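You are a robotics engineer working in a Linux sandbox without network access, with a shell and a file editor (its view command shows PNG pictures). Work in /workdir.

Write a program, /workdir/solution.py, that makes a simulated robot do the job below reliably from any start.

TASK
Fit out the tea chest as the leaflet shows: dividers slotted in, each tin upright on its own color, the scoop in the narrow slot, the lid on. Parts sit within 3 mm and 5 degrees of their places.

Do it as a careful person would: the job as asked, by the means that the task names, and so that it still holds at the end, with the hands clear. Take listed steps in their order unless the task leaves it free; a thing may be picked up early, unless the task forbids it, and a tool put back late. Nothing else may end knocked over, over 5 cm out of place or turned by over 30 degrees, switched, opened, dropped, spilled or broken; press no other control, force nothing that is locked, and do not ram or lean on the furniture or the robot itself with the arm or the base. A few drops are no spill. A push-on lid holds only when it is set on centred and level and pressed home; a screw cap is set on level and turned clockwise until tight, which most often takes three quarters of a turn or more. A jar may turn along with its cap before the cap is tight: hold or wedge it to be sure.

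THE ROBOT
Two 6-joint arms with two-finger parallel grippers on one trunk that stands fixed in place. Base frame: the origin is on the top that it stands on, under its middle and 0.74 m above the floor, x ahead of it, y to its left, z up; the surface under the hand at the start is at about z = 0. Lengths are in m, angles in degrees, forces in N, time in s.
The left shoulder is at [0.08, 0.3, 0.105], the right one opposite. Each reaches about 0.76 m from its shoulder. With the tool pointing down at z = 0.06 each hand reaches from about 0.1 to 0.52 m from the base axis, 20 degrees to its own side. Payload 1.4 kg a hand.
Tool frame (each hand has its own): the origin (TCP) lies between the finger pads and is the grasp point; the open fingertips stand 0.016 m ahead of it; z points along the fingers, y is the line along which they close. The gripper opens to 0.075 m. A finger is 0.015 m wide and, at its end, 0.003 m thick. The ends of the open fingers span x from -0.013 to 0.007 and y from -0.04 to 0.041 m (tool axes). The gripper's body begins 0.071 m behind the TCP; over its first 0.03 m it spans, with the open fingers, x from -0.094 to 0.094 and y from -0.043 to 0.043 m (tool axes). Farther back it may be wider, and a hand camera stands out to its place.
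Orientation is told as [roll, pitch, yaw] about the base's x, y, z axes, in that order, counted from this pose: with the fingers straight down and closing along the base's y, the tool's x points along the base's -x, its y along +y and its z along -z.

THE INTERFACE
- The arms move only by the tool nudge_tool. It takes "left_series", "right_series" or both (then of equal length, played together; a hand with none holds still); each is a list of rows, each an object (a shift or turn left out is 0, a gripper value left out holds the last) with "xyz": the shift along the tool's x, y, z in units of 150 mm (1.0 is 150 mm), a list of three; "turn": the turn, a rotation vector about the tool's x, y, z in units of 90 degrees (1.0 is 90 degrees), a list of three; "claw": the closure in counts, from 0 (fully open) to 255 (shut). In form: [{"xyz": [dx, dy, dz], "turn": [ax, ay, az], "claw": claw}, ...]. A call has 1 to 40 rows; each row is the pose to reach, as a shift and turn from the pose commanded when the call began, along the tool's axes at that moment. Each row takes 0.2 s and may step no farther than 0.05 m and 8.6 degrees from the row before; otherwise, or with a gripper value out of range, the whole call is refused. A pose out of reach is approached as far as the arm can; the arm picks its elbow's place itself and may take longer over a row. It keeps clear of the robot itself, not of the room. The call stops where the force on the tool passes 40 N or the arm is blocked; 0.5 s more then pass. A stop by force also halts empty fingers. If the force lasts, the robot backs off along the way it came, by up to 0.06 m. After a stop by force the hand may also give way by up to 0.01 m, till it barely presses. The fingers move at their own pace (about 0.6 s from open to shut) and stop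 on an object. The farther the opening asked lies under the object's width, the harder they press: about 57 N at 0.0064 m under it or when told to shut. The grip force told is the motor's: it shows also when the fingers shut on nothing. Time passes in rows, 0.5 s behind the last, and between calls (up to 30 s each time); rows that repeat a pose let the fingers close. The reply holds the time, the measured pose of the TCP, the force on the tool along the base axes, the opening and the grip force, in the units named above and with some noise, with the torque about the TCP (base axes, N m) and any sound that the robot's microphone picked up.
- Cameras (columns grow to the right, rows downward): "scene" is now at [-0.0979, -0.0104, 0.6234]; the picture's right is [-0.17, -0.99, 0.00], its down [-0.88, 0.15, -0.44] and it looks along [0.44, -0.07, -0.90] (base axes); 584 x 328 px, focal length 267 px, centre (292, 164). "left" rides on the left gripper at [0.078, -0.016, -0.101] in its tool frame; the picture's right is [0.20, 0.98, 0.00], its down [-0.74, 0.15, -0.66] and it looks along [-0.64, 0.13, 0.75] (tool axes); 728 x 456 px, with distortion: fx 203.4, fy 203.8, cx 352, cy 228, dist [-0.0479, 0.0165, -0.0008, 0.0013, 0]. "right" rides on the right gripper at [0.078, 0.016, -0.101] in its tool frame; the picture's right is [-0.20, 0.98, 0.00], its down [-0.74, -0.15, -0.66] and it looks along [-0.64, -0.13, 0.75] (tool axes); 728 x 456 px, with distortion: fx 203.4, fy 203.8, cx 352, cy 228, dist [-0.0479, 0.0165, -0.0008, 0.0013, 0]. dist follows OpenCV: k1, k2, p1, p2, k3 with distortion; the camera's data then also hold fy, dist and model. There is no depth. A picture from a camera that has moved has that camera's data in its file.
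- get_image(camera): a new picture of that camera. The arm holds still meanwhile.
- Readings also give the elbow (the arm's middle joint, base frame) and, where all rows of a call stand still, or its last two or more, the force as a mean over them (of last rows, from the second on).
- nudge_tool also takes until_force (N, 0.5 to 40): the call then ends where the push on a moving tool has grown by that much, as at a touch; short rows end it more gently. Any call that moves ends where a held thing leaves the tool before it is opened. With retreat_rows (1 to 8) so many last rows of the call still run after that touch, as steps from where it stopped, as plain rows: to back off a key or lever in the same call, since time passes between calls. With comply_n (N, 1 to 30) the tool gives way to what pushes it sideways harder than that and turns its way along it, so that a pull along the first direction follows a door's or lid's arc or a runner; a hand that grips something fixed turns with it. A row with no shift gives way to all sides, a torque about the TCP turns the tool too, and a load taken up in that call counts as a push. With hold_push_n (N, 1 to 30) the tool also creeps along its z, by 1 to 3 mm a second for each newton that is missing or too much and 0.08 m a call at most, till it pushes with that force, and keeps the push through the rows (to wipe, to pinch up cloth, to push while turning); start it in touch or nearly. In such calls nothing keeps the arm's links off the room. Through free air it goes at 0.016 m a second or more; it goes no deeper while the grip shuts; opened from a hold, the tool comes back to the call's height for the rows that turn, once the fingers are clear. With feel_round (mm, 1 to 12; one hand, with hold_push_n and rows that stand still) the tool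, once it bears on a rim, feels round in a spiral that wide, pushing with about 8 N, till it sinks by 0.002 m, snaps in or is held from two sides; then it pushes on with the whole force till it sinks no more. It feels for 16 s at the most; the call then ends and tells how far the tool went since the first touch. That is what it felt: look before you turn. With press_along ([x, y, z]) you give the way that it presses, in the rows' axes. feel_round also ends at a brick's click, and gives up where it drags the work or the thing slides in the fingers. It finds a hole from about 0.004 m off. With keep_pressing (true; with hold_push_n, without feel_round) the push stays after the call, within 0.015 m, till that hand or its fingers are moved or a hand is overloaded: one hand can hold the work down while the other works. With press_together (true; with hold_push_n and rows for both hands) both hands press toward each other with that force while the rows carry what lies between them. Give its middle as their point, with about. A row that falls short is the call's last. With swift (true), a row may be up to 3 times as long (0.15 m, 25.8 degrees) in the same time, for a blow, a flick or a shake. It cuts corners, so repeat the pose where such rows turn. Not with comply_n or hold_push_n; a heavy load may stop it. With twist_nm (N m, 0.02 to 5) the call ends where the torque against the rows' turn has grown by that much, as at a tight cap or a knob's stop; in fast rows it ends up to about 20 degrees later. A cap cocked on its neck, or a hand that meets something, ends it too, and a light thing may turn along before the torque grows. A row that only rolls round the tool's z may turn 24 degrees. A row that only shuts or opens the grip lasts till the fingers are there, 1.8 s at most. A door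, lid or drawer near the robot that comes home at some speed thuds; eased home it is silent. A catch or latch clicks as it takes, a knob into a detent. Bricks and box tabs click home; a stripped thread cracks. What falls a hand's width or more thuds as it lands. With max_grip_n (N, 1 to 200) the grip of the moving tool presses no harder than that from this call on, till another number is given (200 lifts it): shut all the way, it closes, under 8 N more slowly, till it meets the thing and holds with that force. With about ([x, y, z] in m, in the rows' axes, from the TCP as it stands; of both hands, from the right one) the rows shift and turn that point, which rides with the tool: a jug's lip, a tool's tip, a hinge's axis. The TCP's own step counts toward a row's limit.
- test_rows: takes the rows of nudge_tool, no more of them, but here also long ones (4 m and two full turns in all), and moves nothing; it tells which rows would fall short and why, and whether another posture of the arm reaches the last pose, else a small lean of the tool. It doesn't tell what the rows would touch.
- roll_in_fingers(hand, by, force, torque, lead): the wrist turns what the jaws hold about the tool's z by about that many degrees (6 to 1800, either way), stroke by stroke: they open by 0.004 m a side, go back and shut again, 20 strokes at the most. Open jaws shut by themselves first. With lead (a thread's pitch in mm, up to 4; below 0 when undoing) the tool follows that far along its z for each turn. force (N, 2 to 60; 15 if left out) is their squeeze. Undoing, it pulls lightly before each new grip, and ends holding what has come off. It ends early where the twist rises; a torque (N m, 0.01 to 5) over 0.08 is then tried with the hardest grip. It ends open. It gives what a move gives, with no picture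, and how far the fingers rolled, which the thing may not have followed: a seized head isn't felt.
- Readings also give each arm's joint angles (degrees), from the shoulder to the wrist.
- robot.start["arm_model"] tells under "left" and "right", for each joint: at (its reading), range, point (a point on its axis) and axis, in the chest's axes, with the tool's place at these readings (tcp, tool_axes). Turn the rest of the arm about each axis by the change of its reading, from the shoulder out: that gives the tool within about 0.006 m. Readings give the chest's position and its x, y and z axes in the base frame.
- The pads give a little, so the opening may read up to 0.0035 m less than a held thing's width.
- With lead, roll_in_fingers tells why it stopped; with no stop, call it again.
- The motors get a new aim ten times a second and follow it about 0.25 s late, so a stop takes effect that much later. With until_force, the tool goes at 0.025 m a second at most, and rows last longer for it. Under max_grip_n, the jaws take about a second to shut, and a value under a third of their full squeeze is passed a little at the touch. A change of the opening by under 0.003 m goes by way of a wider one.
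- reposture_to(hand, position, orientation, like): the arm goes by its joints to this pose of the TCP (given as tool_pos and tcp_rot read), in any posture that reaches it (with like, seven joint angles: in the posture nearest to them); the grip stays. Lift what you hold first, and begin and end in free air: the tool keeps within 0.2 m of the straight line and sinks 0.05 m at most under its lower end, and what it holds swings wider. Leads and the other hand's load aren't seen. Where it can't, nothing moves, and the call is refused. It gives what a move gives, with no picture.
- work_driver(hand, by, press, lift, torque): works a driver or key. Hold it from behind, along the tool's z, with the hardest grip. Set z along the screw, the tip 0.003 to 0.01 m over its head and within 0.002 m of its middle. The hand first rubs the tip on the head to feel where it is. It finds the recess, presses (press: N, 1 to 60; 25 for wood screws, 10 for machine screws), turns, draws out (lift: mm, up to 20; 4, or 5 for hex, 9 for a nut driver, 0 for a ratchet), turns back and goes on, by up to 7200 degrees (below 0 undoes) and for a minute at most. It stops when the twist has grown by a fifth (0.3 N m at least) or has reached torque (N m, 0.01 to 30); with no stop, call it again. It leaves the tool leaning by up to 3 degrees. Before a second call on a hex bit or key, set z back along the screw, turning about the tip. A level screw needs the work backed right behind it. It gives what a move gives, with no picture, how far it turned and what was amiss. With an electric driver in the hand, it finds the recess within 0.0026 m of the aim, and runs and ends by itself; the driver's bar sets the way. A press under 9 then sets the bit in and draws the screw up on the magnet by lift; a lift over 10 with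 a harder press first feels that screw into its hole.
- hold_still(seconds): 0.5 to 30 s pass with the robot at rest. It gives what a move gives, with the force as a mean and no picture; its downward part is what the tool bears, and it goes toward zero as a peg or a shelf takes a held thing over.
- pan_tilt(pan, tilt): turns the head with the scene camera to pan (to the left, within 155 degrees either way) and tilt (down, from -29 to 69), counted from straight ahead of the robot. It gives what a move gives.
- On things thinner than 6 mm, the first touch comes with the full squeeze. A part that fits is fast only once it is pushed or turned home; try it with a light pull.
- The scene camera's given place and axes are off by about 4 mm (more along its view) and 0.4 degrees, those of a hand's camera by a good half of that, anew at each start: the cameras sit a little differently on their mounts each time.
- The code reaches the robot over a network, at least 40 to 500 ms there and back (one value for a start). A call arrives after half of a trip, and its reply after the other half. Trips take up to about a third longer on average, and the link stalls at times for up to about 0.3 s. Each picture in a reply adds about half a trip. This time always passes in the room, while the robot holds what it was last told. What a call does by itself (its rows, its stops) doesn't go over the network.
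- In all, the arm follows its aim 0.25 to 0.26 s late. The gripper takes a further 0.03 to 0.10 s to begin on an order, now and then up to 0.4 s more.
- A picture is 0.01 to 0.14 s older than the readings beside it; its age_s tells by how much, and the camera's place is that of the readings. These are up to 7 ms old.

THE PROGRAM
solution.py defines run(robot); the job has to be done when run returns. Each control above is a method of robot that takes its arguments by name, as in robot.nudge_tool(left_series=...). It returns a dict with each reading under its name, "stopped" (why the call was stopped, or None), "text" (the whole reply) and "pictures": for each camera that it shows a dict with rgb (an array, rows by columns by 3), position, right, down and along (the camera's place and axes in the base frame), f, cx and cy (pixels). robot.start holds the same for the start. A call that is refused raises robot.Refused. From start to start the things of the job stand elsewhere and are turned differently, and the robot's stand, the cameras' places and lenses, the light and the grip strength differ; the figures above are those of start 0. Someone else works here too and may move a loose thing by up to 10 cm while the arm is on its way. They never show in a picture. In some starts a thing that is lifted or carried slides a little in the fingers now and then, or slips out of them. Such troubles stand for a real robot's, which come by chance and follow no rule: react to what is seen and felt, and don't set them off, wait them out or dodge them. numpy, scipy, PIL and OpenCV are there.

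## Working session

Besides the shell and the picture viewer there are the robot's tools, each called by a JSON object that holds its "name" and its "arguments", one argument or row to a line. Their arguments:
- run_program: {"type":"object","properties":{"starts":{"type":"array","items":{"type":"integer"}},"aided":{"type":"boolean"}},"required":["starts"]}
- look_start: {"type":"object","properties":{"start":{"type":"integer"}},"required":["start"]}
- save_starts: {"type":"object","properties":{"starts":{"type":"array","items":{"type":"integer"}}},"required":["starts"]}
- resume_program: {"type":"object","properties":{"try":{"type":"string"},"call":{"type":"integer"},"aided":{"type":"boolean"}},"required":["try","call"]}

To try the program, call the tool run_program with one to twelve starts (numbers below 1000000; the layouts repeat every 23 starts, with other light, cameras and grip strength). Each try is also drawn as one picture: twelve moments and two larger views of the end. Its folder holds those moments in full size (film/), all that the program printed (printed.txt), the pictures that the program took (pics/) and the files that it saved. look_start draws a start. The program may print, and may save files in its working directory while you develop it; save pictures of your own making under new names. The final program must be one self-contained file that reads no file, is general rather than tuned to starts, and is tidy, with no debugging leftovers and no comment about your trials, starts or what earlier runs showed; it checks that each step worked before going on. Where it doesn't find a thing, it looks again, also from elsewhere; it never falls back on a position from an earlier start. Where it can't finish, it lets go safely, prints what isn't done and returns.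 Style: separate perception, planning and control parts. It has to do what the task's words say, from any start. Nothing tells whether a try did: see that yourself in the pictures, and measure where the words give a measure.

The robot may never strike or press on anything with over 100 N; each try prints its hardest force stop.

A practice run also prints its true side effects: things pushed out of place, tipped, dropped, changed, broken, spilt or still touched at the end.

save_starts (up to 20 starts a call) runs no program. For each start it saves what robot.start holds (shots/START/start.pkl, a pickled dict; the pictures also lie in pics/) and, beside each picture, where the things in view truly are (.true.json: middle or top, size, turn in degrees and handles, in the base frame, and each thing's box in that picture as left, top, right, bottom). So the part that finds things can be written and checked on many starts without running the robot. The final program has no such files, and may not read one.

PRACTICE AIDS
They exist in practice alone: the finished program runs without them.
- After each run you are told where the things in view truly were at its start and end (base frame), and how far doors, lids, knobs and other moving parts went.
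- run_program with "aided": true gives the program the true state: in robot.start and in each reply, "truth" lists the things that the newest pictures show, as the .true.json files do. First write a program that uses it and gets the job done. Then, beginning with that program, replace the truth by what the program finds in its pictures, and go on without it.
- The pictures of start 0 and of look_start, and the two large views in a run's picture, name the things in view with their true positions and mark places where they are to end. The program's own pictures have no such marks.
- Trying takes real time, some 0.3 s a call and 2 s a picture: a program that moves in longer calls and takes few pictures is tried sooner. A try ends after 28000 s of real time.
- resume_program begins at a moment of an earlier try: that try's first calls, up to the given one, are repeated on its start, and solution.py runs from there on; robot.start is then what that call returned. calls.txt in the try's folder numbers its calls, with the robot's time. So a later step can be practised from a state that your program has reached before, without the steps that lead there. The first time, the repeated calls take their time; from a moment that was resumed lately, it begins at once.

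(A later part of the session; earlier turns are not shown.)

```bash
cd /workdir; cat src/3_planning.py src/0_head.py
```

```text
# ======================================================================================
# Planning
# ======================================================================================

CLEAR_HEIGHT = 0.077      # over all loose things, wherever they stand
RELEASE = 0.004       # the fingers open by this much to let go in the chest
AWKWARD = 2.0      # the cost of a move from which a better one is sought

Leg = namedtuple("Leg", "side start end")
Grasp = namedtuple("Grasp", "cost tool")


class Linkage:
    """Kinematics of the left (side 1) or right (side -1) arm.  Its joints are the swing, the
    shoulder, the elbow, and the wrist's pitch, yaw and roll; arrays hold one posture a row."""

    UPPER, FORE, CRANK, LINK = 0.264, 0.25224, 13.76 * DEG, 0.074
    TIP = np.array([0.044, 0, 0.1664])
    LOW, HIGH = np.radians([[-135, -80, 28, -88, -88, -118], [135, 110, 165, 88, 88, 118]])

    def __init__(self, side):
        self.side = side
        self.base = np.array([0.06, 0.3 * side, 0.105])
        self.parked = self.aloft(128 * DEG * side)

    @staticmethod
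    def aloft(swing):
        """A posture in which the arm can swing over everything on the table."""
        return np.r_[swing, np.radians([24, 54, 72, 0, 0])]

    def skeleton(self, joints):
        """The places of shoulder, elbow, wrist and the hand's root."""
        swing, shoulder, elbow, pitch = joints.T[:4, :, None]
        out = np.cos(swing) * X + np.sin(swing) * Y
        places = [self.base + 0.02 * out]
        for length, angle in ((self.UPPER, shoulder), (self.FORE, shoulder + elbow - self.CRANK),
                              (self.LINK, shoulder + elbow + pitch)):
            places.append(places[-1] + length * (np.sin(angle) * out + np.cos(angle) * Z))
        return places

    def tools(self, joints):
        wrist = np.column_stack([joints[:, 1:4].sum(1), joints[:, 4:]])
        rotation = (Rotation.from_euler("z", joints[:, :1]) * Rotation.from_euler("YXZ", wrist)).as_matrix()
        tools = np.tile(np.eye(4), (len(joints), 1, 1))
        tools[:, :3, :3] = rotation
        tools[:, :3, 3] = self.skeleton(joints)[3] + rotation @ self.TIP
        return tools

    def postures(self, tools):
        root = tools[:, :3, 3] - tools[:, :3, :3] @ self.TIP - self.base
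        swing = np.arctan2(root[:, 1], root[:, 0])
        wrist = turn(-swing[:, None] * Z) @ tools[:, :3, :3]
        slope = np.arctan2(wrist[:, 0, 2], wrist[:, 2, 2]) % (2 * np.pi)
        out = np.hypot(root[:, 0], root[:, 1]) - 0.02 - self.LINK * np.sin(slope)
        up = root[:, 2] - self.LINK * np.cos(slope)
        bend = np.arccos(np.clip((out ** 2 + up ** 2 - self.UPPER ** 2 - self.FORE ** 2)
                                 / (2 * self.UPPER * self.FORE), -1, 1))
        shoulder = np.arctan2(out, up) - np.arctan2(self.FORE * np.sin(bend),
                                                    self.UPPER + self.FORE * np.cos(bend))
        elbow = bend + self.CRANK
        return np.column_stack([swing, shoulder, elbow, slope - shoulder - elbow,
                                -np.arcsin(np.clip(wrist[:, 1, 2], -1, 1)),
                                np.arctan2(wrist[:, 1, 0], wrist[:, 1, 1])])

    def tool(self, joints):
        return self.tools(joints[None])[0]

    def posture(self, tool):
        return self.postures(tool[None])[0]

    def bodies(self, joints, opening):
        """The corner points of convex bodies that enclose the arm."""
        places = [self.base - 0.06 * Z] + [place[0] for place in self.skeleton(joints[None])]
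        ball = np.vstack([circle(0.044, 0, 8), circle(0.03, 0.034, 6), circle(0.03, -0.034, 6)])
        hand = finger_pieces(opening) + [corners(solid) for solid in (HAND_BODY, HAND_MOTOR, HAND_CAMERA)]
        return ([np.vstack([a + ball, b + ball]) for a, b in zip(places, places[1:])]
                + [carry(self.tool(joints), points) for points in hand])

    def leeway(self, joints):
        """How far the joints stay from the ends of their ranges."""
        return np.minimum(joints - self.LOW, self.HIGH - joints).min(-1)

    def raised(self, joints, height):
        """The posture with the tool that much higher, pitched outward if it has to be."""
        tools = np.tile(shifted(self.tool(joints), height * Z), (20, 1, 1))
        axis = np.sin(joints[0]) * X - np.cos(joints[0]) * Y
        tools[:, :3, :3] = turn(np.arange(20)[:, None] * 3 * DEG * axis) @ tools[:, :3, :3]
        options = self.postures(tools)
        fine = self.leeway(options) > min(5 * DEG, self.leeway(joints) - DEG)
        return options[fine.argmax()] if fine.any() else joints - [0, height / 0.5, 0, 0, 0, 0]


def distance_to(obstacles, points):
    """How far points are from the nearest block (up to 0.1).  An obstacle is a pose with blocks."""
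    flat = points.reshape(-1, 3)
    result = np.full(len(flat), 0.1)
    for frame, blocks in obstacles:
        local = carry(inverse(frame), flat)
        near = np.flatnonzero(((local > (blocks[:, :3] - blocks[:, 3:6]).min(0) - 0.07)
                               & (local < (blocks[:, :3] + blocks[:, 3:6]).max(0) + 0.07)).all(1))
        excess = np.abs(local[near, None] - blocks[:, :3]) - blocks[:, 3:6]
        flank = excess[..., :2] + blocks[:, 6:]
        flank = np.linalg.norm(np.maximum(flank, 0), axis=-1) + np.minimum(flank.max(-1), 0) - blocks[:, 6]
        gap = np.hypot(np.maximum(flank, 0), np.maximum(excess[..., 2], 0))
        gap += np.minimum(np.maximum(flank, excess[..., 2]), 0)
        result[near] = np.minimum(result[near], gap.min(1))
    return result.reshape(points.shape[:-1])


def spread_over(tools, points):
    """Points of the tool frame at each of several tool poses."""
    return points @ tools[:, :3, :3].transpose(0, 2, 1) + tools[:, None, :3, 3]


def arm_balls(linkage, joints):
    """Points along the upper arm, and along the forearm and wrist."""
    shoulder, elbow, wrist, root = (place[:, None] for place in linkage.skeleton(joints))
    shares = np.linspace(0, 1, 9)[:, None]
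    return shoulder + shares * (elbow - shoulder), np.hstack([elbow + shares * (wrist - elbow), root])


def clearances(linkage, joints, opening, obstacles, load=None):
    """For each posture, the free room round the fingers and round the rest of the arm.  A load
    (points in the tool frame) counts with the fingers."""
    tools = linkage.tools(joints)
    obstacles = obstacles + TRUNK
    fingers = finger_points(opening)
    fingers = spread_over(tools, fingers if load is None else np.vstack([fingers, load]))
    body = spread_over(tools, HAND_POINTS)
    upper, fore = arm_balls(linkage, joints)
    to_upper = np.linalg.norm(body[:, :, None] - upper[:, None], axis=-1).min((1, 2)) - ARM_RADIUS
    return distance_to(obstacles, fingers).min(1), np.min(
        [distance_to(obstacles, body).min(1), body[..., 2].min(1) - 0.02, to_upper,
         distance_to(obstacles, fore).min(1) - ARM_RADIUS], 0)


def grasp_options(linkage, frame, turns, grips, opening, rise, obstacles):
    """For each grip, the cheapest way to hold a part at a pose and to come and go from above.
    The part looks the same after each of the turns.  A way that can't be taken costs infinity."""
    tools = np.array([frame @ upright(yaw=yaw) for yaw in turns])[:, None] @ grips
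    low = tools.reshape(-1, 4, 4)
    high = low.copy()
    high[:, 2, 3] += rise
    joints = linkage.postures(np.vstack([low, high])).reshape(2, -1, 6)
    leeway = linkage.leeway(joints).min(0)
    cost = np.full(len(low), np.inf)
    fine = np.flatnonzero(leeway > 2.5 * DEG)
    if len(fine):
        fingers, body = (room.reshape(2, -1).min(0) for room in
                         clearances(linkage, joints[:, fine].reshape(-1, 6), opening, obstacles))
        cost[fine] = np.where((fingers < 0.0005) | (body < 0.003), np.inf,
                              4 * ramp(leeway[fine], 11 * DEG, 2.5 * DEG) ** 2
                              + 4 * ramp(fingers, 0.01, 0) ** 2 + 5 * ramp(body, 0.03, 0) ** 2
                              + 0.1 * joints[0, fine, 5] ** 2 + 0.5 * joints[0, fine, 4] ** 2
                              + ramp(joints[0, fine, 2], 60 * DEG, 30 * DEG))
    cost = cost.reshape(len(turns), len(grips))
    return [Grasp(cost[best, i], tools[best, i]) for i, best in enumerate(cost.argmin(0))]


class Planner:
    """Chooses arms, grips and paths among the things of a workplace."""

    def __init__(self, workplace, linkages, is_bare):
        self.workplace, self.linkages, self.is_bare = workplace, linkages, is_bare

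    def is_hemmed_in(self, part):
        return part in self.workplace.chest.contents and isinstance(part, (Tin, Scoop))

    def opening(self, part):
        """How wide the fingers come to a part where it now stands."""
        return part.width + RELEASE if self.is_hemmed_in(part) else part.opening

    def table_options(self, side, part, frame, grips, turns=None):
        """The ways to take a part from, or set it down at, a place."""
        return grasp_options(self.linkages[side], frame, turns or part.turns, grips,
                             part.width if self.is_hemmed_in(part) else part.opening,
                             part.rise, self.workplace.obstacles(part))

    def seat_options(self, side, part, grips):
        """The ways to set a part into its place in the chest.  A hand that leans far has a poor view."""
        options = grasp_options(self.linkages[side], self.workplace.chest.pose @ part.seat, part.turns, grips,
                                part.width, part.depth + 0.012, self.workplace.obstacles(part))
        return [Grasp(cost + 6 * ramp(-np.arcsin(tool[2, 0]), 16 * DEG, 36 * DEG), tool) for cost, tool in options]

    def free_spots(self, part):
        """Places between the arms where a part can be set down, the roomiest first."""
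        obstacles, spots = self.workplace.obstacles(part) + TRUNK, []
        for x, y, _ in grid(np.arange(0.12, 0.47, 0.04), np.arange(-0.42, 0.2, 0.04), [0]):
            for yaw in [0] if isinstance(part, Tin) else np.radians(range(0, 360 // len(part.turns), 30)):
                outline = part.outline(upright(x, y, 0, yaw))
                room = distance_to(obstacles, outline).min()
                if room > 0.02 and self.is_bare(outline * [1, 1, 0]):
                    spots.append((min(room, 0.05) - 0.03 * np.hypot(x - 0.28, y), upright(x, y, 0, yaw)))
        spots = [spot for _, spot in sorted(spots, key=lambda entry: -entry[0])]
        return spots[::max(1, len(spots) // 60)]

    @staticmethod
    def best_leg(costs, starts, ends):
        """The least cost of a move between two sets of options, with its arm and both tool poses."""
        cost, side, i = min((starts[side][i].cost + ends[side][i].cost + costs[i], side, i)
                            for side in starts for i in range(len(costs)))
        return cost, side, starts[side][i].tool, ends[side][i].tool

    def next_leg(self, part, holder=None, held=None):
        """The next move of a part, which the arm on one side may already hold: to the chest (its
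        end is then None), or first to a tool pose over the table, to be taken anew from there."""
        if holder is None:
            grips, costs = part.grips, part.grip_costs
            starts = {side: self.table_options(side, part, part.pose, grips) for side in self.linkages}
        else:
            grips, costs, starts = inverse(held)[None], [0], {holder: [Grasp(0, None)]}
        least, side, start, _ = self.best_leg(costs, starts, {side: self.seat_options(side, part, grips)
                                                              for side in starts})
        leg = Leg(side, start, None)
        ends = {side: self.seat_options(side, part, part.grips) for side in self.linkages}
        floor = min(option.cost for options in ends.values() for option in options) + part.relay_cost
        if least > floor + (AWKWARD if holder is None else 2 * AWKWARD):
            for spot in self.free_spots(part):
                first, side, start, end = self.best_leg(costs, starts, {
                    side: self.table_options(side, part, spot, grips) for side in starts})
                if first + floor < least:
                    here = {side: self.table_options(side, part, spot, part.grips) for side in self.linkages}
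                    cost = first + self.best_leg(part.grip_costs, here, ends)[0] + part.relay_cost
                    if cost < least:
                        least, leg = cost, Leg(side, start, end)
                    if least < floor + AWKWARD:
                        break
        print("  plan", part.name, leg.side, "relay" if leg.end is not None else "", round(least, 2))  #DBG
        if not np.isfinite(least):
            raise Setback(f"no arm can bring the {part.name} to its place")
        return leg

    def resting_place(self, side, part, held):
        """A tool pose at which a held part can be left on the table."""
        best = min((self.table_options(side, part, spot, inverse(held)[None])[0] for spot in self.free_spots(part)),
                   key=lambda option: option.cost, default=Grasp(np.inf, None))
        if not np.isfinite(best.cost):
            raise Setback(f"there is no room to set the {part.name} down")
        return best.tool

    def is_clear(self, side, joints, opening, load=None, skip=None):
        linkage = self.linkages[side]
        room = clearances(linkage, joints[None], opening, self.workplace.obstacles(skip), load)
        return linkage.leeway(joints) > 2 * DEG and np.min(room) > 0.012

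    def path(self, side, start, goal, opening, load=None, skip=None):
        """Postures that lead from start to goal, no higher than it takes to stay clear."""
        linkage, obstacles = self.linkages[side], self.workplace.obstacles(skip)
        if linkage.leeway(goal) < -2 * DEG:
            raise Setback("a place is out of the arm's reach")
        low = np.vstack([finger_points(opening)[:16], HAND_POINTS, np.zeros((0, 3)) if load is None else load])
        best = -np.inf, None
        for height, arch in ((0, 0), (0.025, 0), (0.05, 0), (0.05, 8), (0.08, 0), (0.08, 10),
                             (0.12, 10), (0.12, 22), (0.16, 30)):
            a, b = (linkage.raised(end, height) if height else end for end in (start, goal))
            lift = np.array([0, -arch * DEG, 0, 0, 0, 0])
            joints = paced(linkage, [start, a, 0.75 * a + 0.25 * b + lift, 0.25 * a + 0.75 * b + lift, b, goal],
                           0.012)
            tools = linkage.tools(joints)
            room = np.minimum(*clearances(linkage, joints, opening, obstacles, load))
            heights = spread_over(tools, low)[..., 2].min(1)
            wanted_room, wanted_height = 0.022, CLEAR_HEIGHT
            for end in (0, -1):
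                way = tools[:, :3, 3] - tools[end, :3, 3]
                wanted_room = np.minimum(wanted_room, room[end] - 0.002 + 0.3 * np.linalg.norm(way, axis=1))
                wanted_height = np.minimum(wanted_height, heights[end] - 0.008 + 2 * np.hypot(*way.T[:2]))
            merit = min((room - wanted_room).min(), 0.2 * (heights - wanted_height).min())
            best = max(best, (merit - (linkage.leeway(joints).min() < 0), joints), key=lambda option: option[0])
            if best[0] >= 0:
                break
        print("  path merit", round(best[0], 4), height, arch) if best[0] < 0 else None  #DBG
        return best[1]


def paced(linkage, postures, stride):
    """Postures along a chain of postures, a stride apart or less, that start and end gently."""
    postures = np.asarray(postures)
    marks = np.linspace(0, len(postures) - 1, max(80, 4 * len(postures)))
    dense = np.column_stack([np.interp(marks, np.arange(len(postures)), joint) for joint in postures.T])
    travel = np.linalg.norm(np.diff(linkage.tools(dense)[:, :3, 3], axis=0), axis=1) / stride
    change = np.diff(dense, axis=0)
    turning = np.abs(np.column_stack([change[:, 0], change[:, 1:4].sum(1), change[:, 4:]])).sum(1) / (8 * DEG)
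    effort = np.r_[0, np.cumsum(np.max([travel, turning, np.abs(change).max(1) / (8 * DEG)], 0) + 1e-9)]
    steps = np.r_[0, 0.5, np.ones(max(0, int(np.ceil(effort[-1] - 1)))), 0.5]
    shares = np.cumsum(steps) / steps.sum()
    return np.column_stack([np.interp(shares * effort[-1], effort, joint) for joint in dense.T])
"""Fits out the tea chest: dividers, tins, scoop and lid, in the leaflet's order.

The scene camera finds the things roughly.  Every grasp and every fit is then steered by a hand
camera, which measures the part and the chest in the same picture, so that the errors of the
arm's readings drop out.  Poses are 4 x 4 matrices in the base frame; lengths are in metres.
"""
from collections import namedtuple
from functools import cached_property

import cv2
import numpy as np
from scipy.spatial.transform import Rotation

# ======================================================================================
# Geometry
# ======================================================================================

X, Y, Z = np.eye(3)
DEG = np.pi / 180
TOOL_DOWN = np.diag([-1.0, 1.0, -1.0])


def pose(rotation=None, position=None):
    result = np.eye(4)
    if rotation is not None:
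        result[:3, :3] = rotation
    if position is not None:
        result[:3, 3] = position
    return result


def turn(vector):
    """Rotation matrix of a rotation vector."""
    return Rotation.from_rotvec(vector).as_matrix()


def turn_of(frame):
    """Rotation vector of a pose."""
    return Rotation.from_matrix(frame[:3, :3]).as_rotvec()


def upright(x=0.0, y=0.0, z=0.0, yaw=0.0):
    c, s = np.cos(yaw), np.sin(yaw)
    return np.array([[c, -s, 0, x], [s, c, 0, y], [0, 0, 1, z], [0, 0, 0, 1.0]])


def yaw_of(frame):
    return np.arctan2(frame[1, 0], frame[0, 0])


def lean_of(frame):
    """Angle between a pose's z axis and the vertical."""
    return np.arccos(np.clip(frame[2, 2], -1, 1))


def inverse(frame):
    return pose(frame[:3, :3].T, -frame[:3, :3].T @ frame[:3, 3])


def carry(frame, points):
    """Points given in a frame, expressed in that frame's parent."""
    return np.asarray(points) @ frame[:3, :3].T + frame[:3, 3]


def shifted(frame, offset):
    return pose(frame[:3, :3], frame[:3, 3] + offset)


def blend(start, end, share):
    """The pose that lies a share of the way from start to end."""
    rotation = start[:3, :3] @ turn(share * turn_of(inverse(start) @ end))
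    return pose(rotation, start[:3, 3] + share * (end[:3, 3] - start[:3, 3]))


def gap_between(a, b):
    """Distance and angle between two poses."""
    return np.linalg.norm(a[:3, 3] - b[:3, 3]), np.linalg.norm(turn_of(inverse(a) @ b))


def stray(points, a, b):
    """How far apart sideways the points of a thing lie at two of its poses."""
    return np.linalg.norm((carry(a, points) - carry(b, points))[:, :2], axis=1).max()


def nearest_rotation(matrix):
    u, _, v = np.linalg.svd(matrix)
    return u @ v


def grid(xs, ys, zs):
    return np.stack(np.meshgrid(xs, ys, zs, indexing="ij"), -1).reshape(-1, 3).astype(float)


def circle(radius, z, count=48):
    angles = np.arange(count) * 2 * np.pi / count
    return np.stack([radius * np.cos(angles), radius * np.sin(angles), np.full(count, z)], 1)


def box(x0, x1, y0, y1, z0, z1):
    return np.sort([[x0, y0, z0], [x1, y1, z1]], 0)


def corners(solid):
    return grid(*solid.T)


def ramp(values, low, high):
    return np.clip((values - low) / (high - low), 0, 1)
```

```bash
cd /workdir; cat src/2b_eyes.py
```

```text
TABLE_AREA = ((0.0, 0.72), (-0.78, 0.75))

# Ways in which a part may have moved in the fingers: along the tool's x and z, and in pitch.
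SWINGS = [(0, 0, pitch) for pitch in (0, 3, -3, 7, -7, 12, -12, 18, -18, 25, -25, 33, -33, 42, -42)]
SLIDES = [(0, 0, 0), (0, 0.005, 0), (0, 0, 7), (0, 0, -7), (0.005, 0, 0), (-0.005, 0, 0), (0, -0.004, 0),
          (0, 0.005, 7), (0, 0.005, -7), (0, 0.01, 0), (0, 0, 14), (0, 0, -14)]
# How far a thing may be from its supposed pose if it stands on the table.
STANDING = [0.004, 0.004, 0.0001, 0.05 * DEG, 0.05 * DEG, 2 * DEG]
UPRIGHT = [0.006, 0.006, 0.0015, 0.4 * DEG, 0.4 * DEG, 2 * DEG]
FREELY = [0.006, 0.006, 0.006, 2 * DEG, 2 * DEG, 2 * DEG]
ROUGHLY = [0.004, 0.004, 0.0005, 0.2 * DEG, 0.2 * DEG, 4 * DEG]
# Shifts that help a fit off edges which only look like the right ones.
STEPS = [(0, 0), (0.007, 0), (-0.007, 0), (0.014, 0), (-0.014, 0), (0, 0.007), (0, -0.007)]


def around(frame, reach):
    return [(middle - reach, middle + reach) for middle in frame[:2, 3]]


def merit(fit):
    return fit.points * fit.support ** 2


def stood_up(frame, height):
    """The upright pose on the table that keeps a thing's point at that height in place."""
    return upright(*carry(frame, height * Z)[:2], 0, yaw_of(frame))


class Calibration:
    """A Kalman filter for the offsets of an arm's joint readings, and for the chest's x, y and yaw
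    as that arm finds them.  It learns from things that stand level on the table, and from seeing
    the same chest out of different postures.  The readings give the tool's true place in the home
    posture, so the arm's foot is shifted to make up for the offsets there."""

    HOME = np.radians([0, 24.8, 73, 81.7, 0, 0])
    DRIFT = np.diag(np.r_[np.radians([0.01, 0.04, 0.04, 0.1, 0.1, 0.04]), 0.0002, 0.0002, 0.05 * DEG] ** 2)

    def __init__(self, side):
        self.nominal, self.linkage, self.state = Linkage(side), Linkage(side), np.zeros(9)
        self.doubt = np.diag(np.r_[np.radians([0.7, 1, 1, 2, 2, 3.5]), 1, 1, 1] ** 2)

    @property
    def offsets(self):
        return self.state[:6]

    def shift(self, offsets):
        return (self.nominal.tool(self.HOME) - self.nominal.tool(self.HOME + offsets))[:3, 3]

    def expect_chest(self, frame, reach):
        self.state[6:] = *frame[:2, 3], yaw_of(frame)
        self.doubt[6:], self.doubt[:, 6:] = 0, 0
        self.doubt[6:, 6:] = np.diag(np.square([reach, reach, reach / 0.4]))

    def learn(self, reading, in_tool, errors):
        """Takes in a thing's pose in the tool frame.  The errors are those of its height and lean,
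        and for the chest also those of its place and yaw."""
        def misfit(state):
            seen = shifted(self.nominal.tool(reading + state[:6]), self.shift(state[:6])) @ in_tool
            yaw = yaw_of(upright(yaw=-state[8]) @ seen)
            return np.r_[seen[2, 3], seen[:2, 2], carry(seen, RIM * Z)[:2] - state[6:8], yaw][:len(noise)]

        noise = np.diag(np.repeat(errors, [1, 2, 2, 1][:len(errors)]) ** 2)
        self.doubt += self.DRIFT
        for _ in range(2):
            now = misfit(self.state)
            slopes = np.array([misfit(self.state + 1e-4 * unit) - now for unit in np.eye(9)]).T / 1e-4
            spread = slopes @ self.doubt @ slopes.T + noise
            if now[3:] @ np.linalg.solve(spread[3:, 3:], now[3:]) < 18:
                gain = self.doubt @ slopes.T @ np.linalg.inv(spread)
                self.state = self.state - gain @ now
                self.doubt -= gain @ slopes @ self.doubt
                self.linkage.base = self.nominal.base + self.shift(self.offsets)
                break
            self.expect_chest(self.linkage.tool(reading + self.offsets) @ in_tool, 0.1)


class Eyes:
    """Takes pictures, finds the things in them and keeps the workplace up to date."""

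    def __init__(self, robot, arms, workplace):
        self.robot, self.arms, self.workplace = robot, arms, workplace
        self.mounts = {side: self.find_mount(arm) for side, arm in arms.items()}
        self.overview = None

    def picture(self, camera):
        return View(self.robot.get_image(camera=camera)["pictures"][camera])

    def find_mount(self, arm):
        """Measures where the camera sits on the hand, by the open fingers in its picture."""
        view = View(self.robot.start["pictures"][arm.name])
        view.relative = np.log(view.relative)      # the fingers are dark
        fit = fit_shape(view, finger_shape(arm.side), arm.tool, [0.002] * 3 + [0.25 * DEG] * 3,
                        (8, 5, 3, 2, 1.5), view.pose)
        return inverse(fit.pose if fit.support > 0.5 else arm.tool) @ view.pose

    def block_robot(self, view, skip=None):
        bodies = [np.vstack([circle(0.042, z, 12) for z in (0, 0.03)]),
                  np.vstack([circle(0.018, z, 12) for z in (0, 0.42)])]
        for arm in self.arms.values():
            if arm is not skip:
                bodies += arm.linkage.bodies(arm.joints, arm.width)
            if arm.part is not None:
                bodies += arm.part.bodies(arm.tool @ arm.held)
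        view.blocked = view.covered(bodies, 1)

    def scene_view(self, pan):
        self.robot.pan_tilt(pan=pan, tilt=57)
        view = self.picture("scene")
        self.block_robot(view)
        return view

    def hand_view(self, arm):
        view = self.picture(arm.name)
        view.pose = arm.tool @ self.mounts[arm.side]
        view.block_hand(arm.tool, arm.width)
        if arm.part is not None:
            arm.part.pose = arm.tool @ arm.held
        return view

    def is_held(self, thing):
        return any(thing is arm.part for arm in self.arms.values())

    # ---- finding things roughly

    def sightings(self, view, thing, area=TABLE_AREA, step=0.003, count=1, blocked=None):
        """The best scores of a thing's pattern, with their poses, where no other thing stands."""
        taken = [(other.pose, other.blocks) for other in self.workplace.others(thing)
                 if other not in thing.contents and not self.is_held(other)]
        return scan(view, thing.pattern, area, step, thing.yaws, count, blocked, taken)

    def best_sighting(self, view, thing):
        """Searches the whole table.  The edges of the thing's shape add to the score of its pattern.
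        Places near its last one count for more, and those that were tried in vain for less."""
        def weighed(score, frame):
            if score > 0.4:
                score += 0.6 * fit_shape(view, thing.shape, frame, ROUGHLY, (3, 2, 1.5)).support
            if thing.measured is not None and gap_between(frame, thing.measured)[0] < 0.13:
                score += 0.15
            tries = sum(gap_between(frame, place)[0] < 0.03 for place in thing.refuted)
            return score - 0.2 * min(tries, 2), frame

        sightings = self.sightings(view, thing, count=4 + 4 * len(thing.refuted))
        return max((weighed(*sighting) for sighting in sightings), key=lambda sighting: sighting[0])

    def find_leaflets(self, view):
        avoid = []
        for _ in range(3):
            leaflet = Leaflet()
            score, leaflet.pose = scan(view, leaflet.pattern, ((0.3, 0.65), (-1.0, 1.1)), 0.005, leaflet.yaws,
                                       1, taken=avoid)[0]
            if score > 0.35:
                self.workplace.leaflets.append(leaflet)
                avoid.append((leaflet.pose, np.array([block(box(-0.4, 0.4, -0.42, 0.42, 0, 0.1))])))

    def keep_overview(self, view):
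        """Keeps a scene picture, with the known things marked, to tell where the table is bare."""
        view.blocked = view.covered([thing.outline(thing.pose) for thing in self.workplace.others()], 4)
        self.overview = view

    def is_bare(self, points):
        view = self.overview
        spots = np.rint(view.pixels(points[view.shows(points)])).astype(int)
        return (view.likeness("table")[spots[:, 1], spots[:, 0]] < 0.4).sum() < 0.2 * len(points)

    def check_neighbours(self, view, thing):
        """Looks whether the loose things near a thing still stand where they did."""
        for other in self.workplace.others(thing):
            near = np.linalg.norm(other.pose[:2, 3] - thing.pose[:2, 3]) < 0.25
            if near and not self.is_held(other) and self.workplace.holder(other) is other \
                    and not isinstance(other, Leaflet):
                score, frame = self.sightings(view, other, around(other.pose, 0.12))[0]
                if score > other.likely and gap_between(frame, other.pose)[0] > 0.007:
                    other.move_to(other.alike(frame))

    # ---- measuring them

    def hiding(self, view, thing):
        """The pixels in which a thing may be hidden by others, apart from what stands in it."""
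        eye, holder, bodies = view.pose[:3, 3], self.workplace.holder(thing), []
        for other in self.workplace.others(thing):
            nearer = np.linalg.norm(other.pose[:2, 3] - eye[:2]) < np.linalg.norm(thing.pose[:2, 3] - eye[:2])
            if other is holder or other in holder.contents:
                if isinstance(other, Tin) and thing is not holder and (nearer or not isinstance(thing, Tin)):
                    bodies.append(carry(other.pose, Tin.upper_part))
            elif self.is_held(other) or nearer:
                bodies += other.bodies(other.pose)
        return view.covered(bodies, 3)

    def in_sight(self, arm, tool, thing):
        """How much of a thing's landmarks the camera would see past the hand and its load."""
        view = View(self.robot.start["pictures"][arm.name])
        view.pose = tool @ self.mounts[arm.side]
        view.block_hand(tool, arm.width)
        view.blocked = view.covered(arm.part.bodies(tool @ arm.held), 3)
        return view.shows(carry(thing.pose, thing.landmarks.edges[:, :3])).mean()

    def by_landmarks(self, view, thing, guess):
        return fit_shape(view, thing.landmarks, guess, FREELY, (16, 10, 6, 4, 2.5, 1.5),
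                         blocked=self.hiding(view, thing))

    def measure(self, view, thing, reach):
        """The best fit of a thing's shape, within a reach of the place where it is thought to be."""
        blocked, shape = self.hiding(view, thing), thing.shape
        tins = [carry(seat, Tin.upper_part) for part, seat in thing.contents.items() if isinstance(part, Tin)]

        def best_fit(guesses):
            return max((fit_shape(view, shape, guess, UPRIGHT if isinstance(thing, Divider) else FREELY,
                                  blocked=blocked | view.covered([carry(guess, tin) for tin in tins], 3))
                        for guess in guesses), key=merit)

        if not reach:
            return best_fit([thing.pose])
        sightings = self.sightings(view, thing, around(thing.pose, reach), 0.002, 5, blocked)
        guesses = [thing.pose] + [frame for score, frame in sightings if score > 0.5 * thing.likely]
        if thing.landmarks:
            guesses += [self.by_landmarks(view, thing, guess).pose for guess in guesses]
        fit = best_fit(guesses)
        fit = best_fit([fit.pose @ other @ upright(*step) for step in STEPS for other in (upright(), *thing.lookalikes)])
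        return fit._replace(pose=thing.alike(fit.pose))

    def locate(self, arm, view, thing, reaches=(0, 0.04, 0.13)):
        """Measures a thing that stands on the table, and with it the arm's errors.  Gives the
        thing's pose as seen, which is exact with respect to the hand."""
        fit = Fit(thing.pose, 0, 0)
        for reach in reaches:
            fit = max(fit, self.measure(view, thing, reach), key=merit)
            distance, angle = gap_between(fit.pose, thing.pose)
            if fit.support > (0.6 if distance < 0.003 else 0.7):
                break
        enough = 0.38 if distance < 0.005 and angle < 10 * DEG else thing.enough
        if fit.support < enough or fit.points < 20 or lean_of(fit.pose) > 9 * DEG:
            raise Lost(thing)
        in_tool = inverse(arm.tool) @ fit.pose
        arm.calibration.learn(arm.reading, in_tool, thing.errors)
        view.pose = arm.tool @ self.mounts[arm.side]
        if arm.part is not None:
            arm.part.pose = arm.tool @ arm.held
        seen = arm.tool @ in_tool
        thing.move_to(stood_up(seen, thing.top))
        thing.measured, thing.refuted = thing.pose, []
        if thing.slim:
            thing.pose = seen = fit_shape(view, thing.shape, thing.pose, STANDING,
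                                          blocked=self.hiding(view, thing)).pose
            e = inverse(seen) @ arm.tool @ in_tool  #DBG
            print("      free vs standing", (e[:3, 3] * 1000).round(1), np.degrees(turn_of(e)).round(1))  #DBG
        return seen

    def locate_within(self, view, part, holder, seen):
        """Measures a part that stands in the chest or the rest, which was seen at a pose."""
        guess = seen @ inverse(holder.pose) @ part.pose
        fit = fit_shape(view, part.shape, guess, part.leeway, (4, 2.5, 1.5, 1.5), blocked=self.hiding(view, part),
                        walls=(seen, holder.shape.solids))
        view.items.append((part.shape, inverse(view.pose) @ fit.pose))  #DBG
        e = inverse(seen @ holder.contents[part]) @ fit.pose  #DBG
        print(f"    [{view.name}] {part.name} within sup {fit.support:.2f} n {fit.points}", (e[:3, 3] * 1000).round(2), np.degrees(turn_of(e)).round(1))  #DBG
        return fit

    def locate_part(self, arm, view, part):
        """Measures a part wherever it stands.  Gives its pose and that of its holder, as seen."""
        holder = self.workplace.holder(part)
        if holder is part:
            return (self.locate(arm, view, part),) * 2
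        if isinstance(part, Lid):
            frame = holder.pose if arm.survey is None else arm.surveyed_chest
            fit = max((self.measure(view, part, reach) for reach in (0, 0.01)), key=merit)
        else:
            frame = self.locate(arm, view, holder)
            fit = self.locate_within(view, part, holder, frame)
        if fit.support < 0.35:
            raise Lost(part)
        part.offset, part.refuted = inverse(frame @ holder.contents[part]) @ fit.pose, []
        holder.move_to(holder.pose)
        return fit.pose, frame

    def locate_held(self, arm, view):
        """Looks whether the part has swung between the pads or slid along them, and if so
        measures it anew.  It takes clearer signs to believe in a slide."""
        part, chest = arm.part, self.workplace.chest
        before, pads = arm.tool @ arm.held, arm.tool @ pose(position=0.006 * Z)
        walls = None if chest.pose is None else (chest.pose, chest.walls)

        def best_fit(give, starts):
            return max((fit_shape(view, part.shape, before, give, (4, 2.5, 1.5, 1.5), pads,
                                  np.array([x, 0, z, 0, pitch * DEG, 0]), walls=walls)
                        for x, z, pitch in starts), key=merit)

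        fit = fit_shape(view, part.shape, before, 0.05 * part.give, (1.5,), pads, walls=walls)
        tries = 1 if fit.support > 0.7 else 12 if fit.support > 0.35 else None
        options = [(best_fit(part.give * [0.08, 1, 0.08, 1, 1, 1], SWINGS[:tries]), 1),
                   (best_fit(part.give, SLIDES[:tries]), 1.6)]
        print(f"    [{view.name}] held {fit.support:.2f} n {fit.points}", *[f"| {o.support:.2f} n {o.points} {((inverse(pads) @ o.pose @ inverse(before) @ pads)[:3, 3] * 1000).round(1)} {np.degrees(turn_of(inverse(pads) @ o.pose @ inverse(before) @ pads)).round(1)}" for o, _ in options])  #DBG
        for option, doubt in options:
            if option.points > fit.points + 9 * doubt and option.support > fit.support + 0.1 * doubt \
                    and view.apart(part.shape, fit.pose, option.pose) > part.jitter * doubt:
                fit, arm.held = option, inverse(arm.tool) @ option.pose
                print("     MOVED", doubt)  #DBG
        free = options[-1][0]
        if free.support > max(0.45, fit.support - 0.05):
            arm.held = blend(arm.held, inverse(arm.tool) @ free.pose, part.trust)
        part.pose = arm.tool @ arm.held
        return fit.support > 0.25
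```

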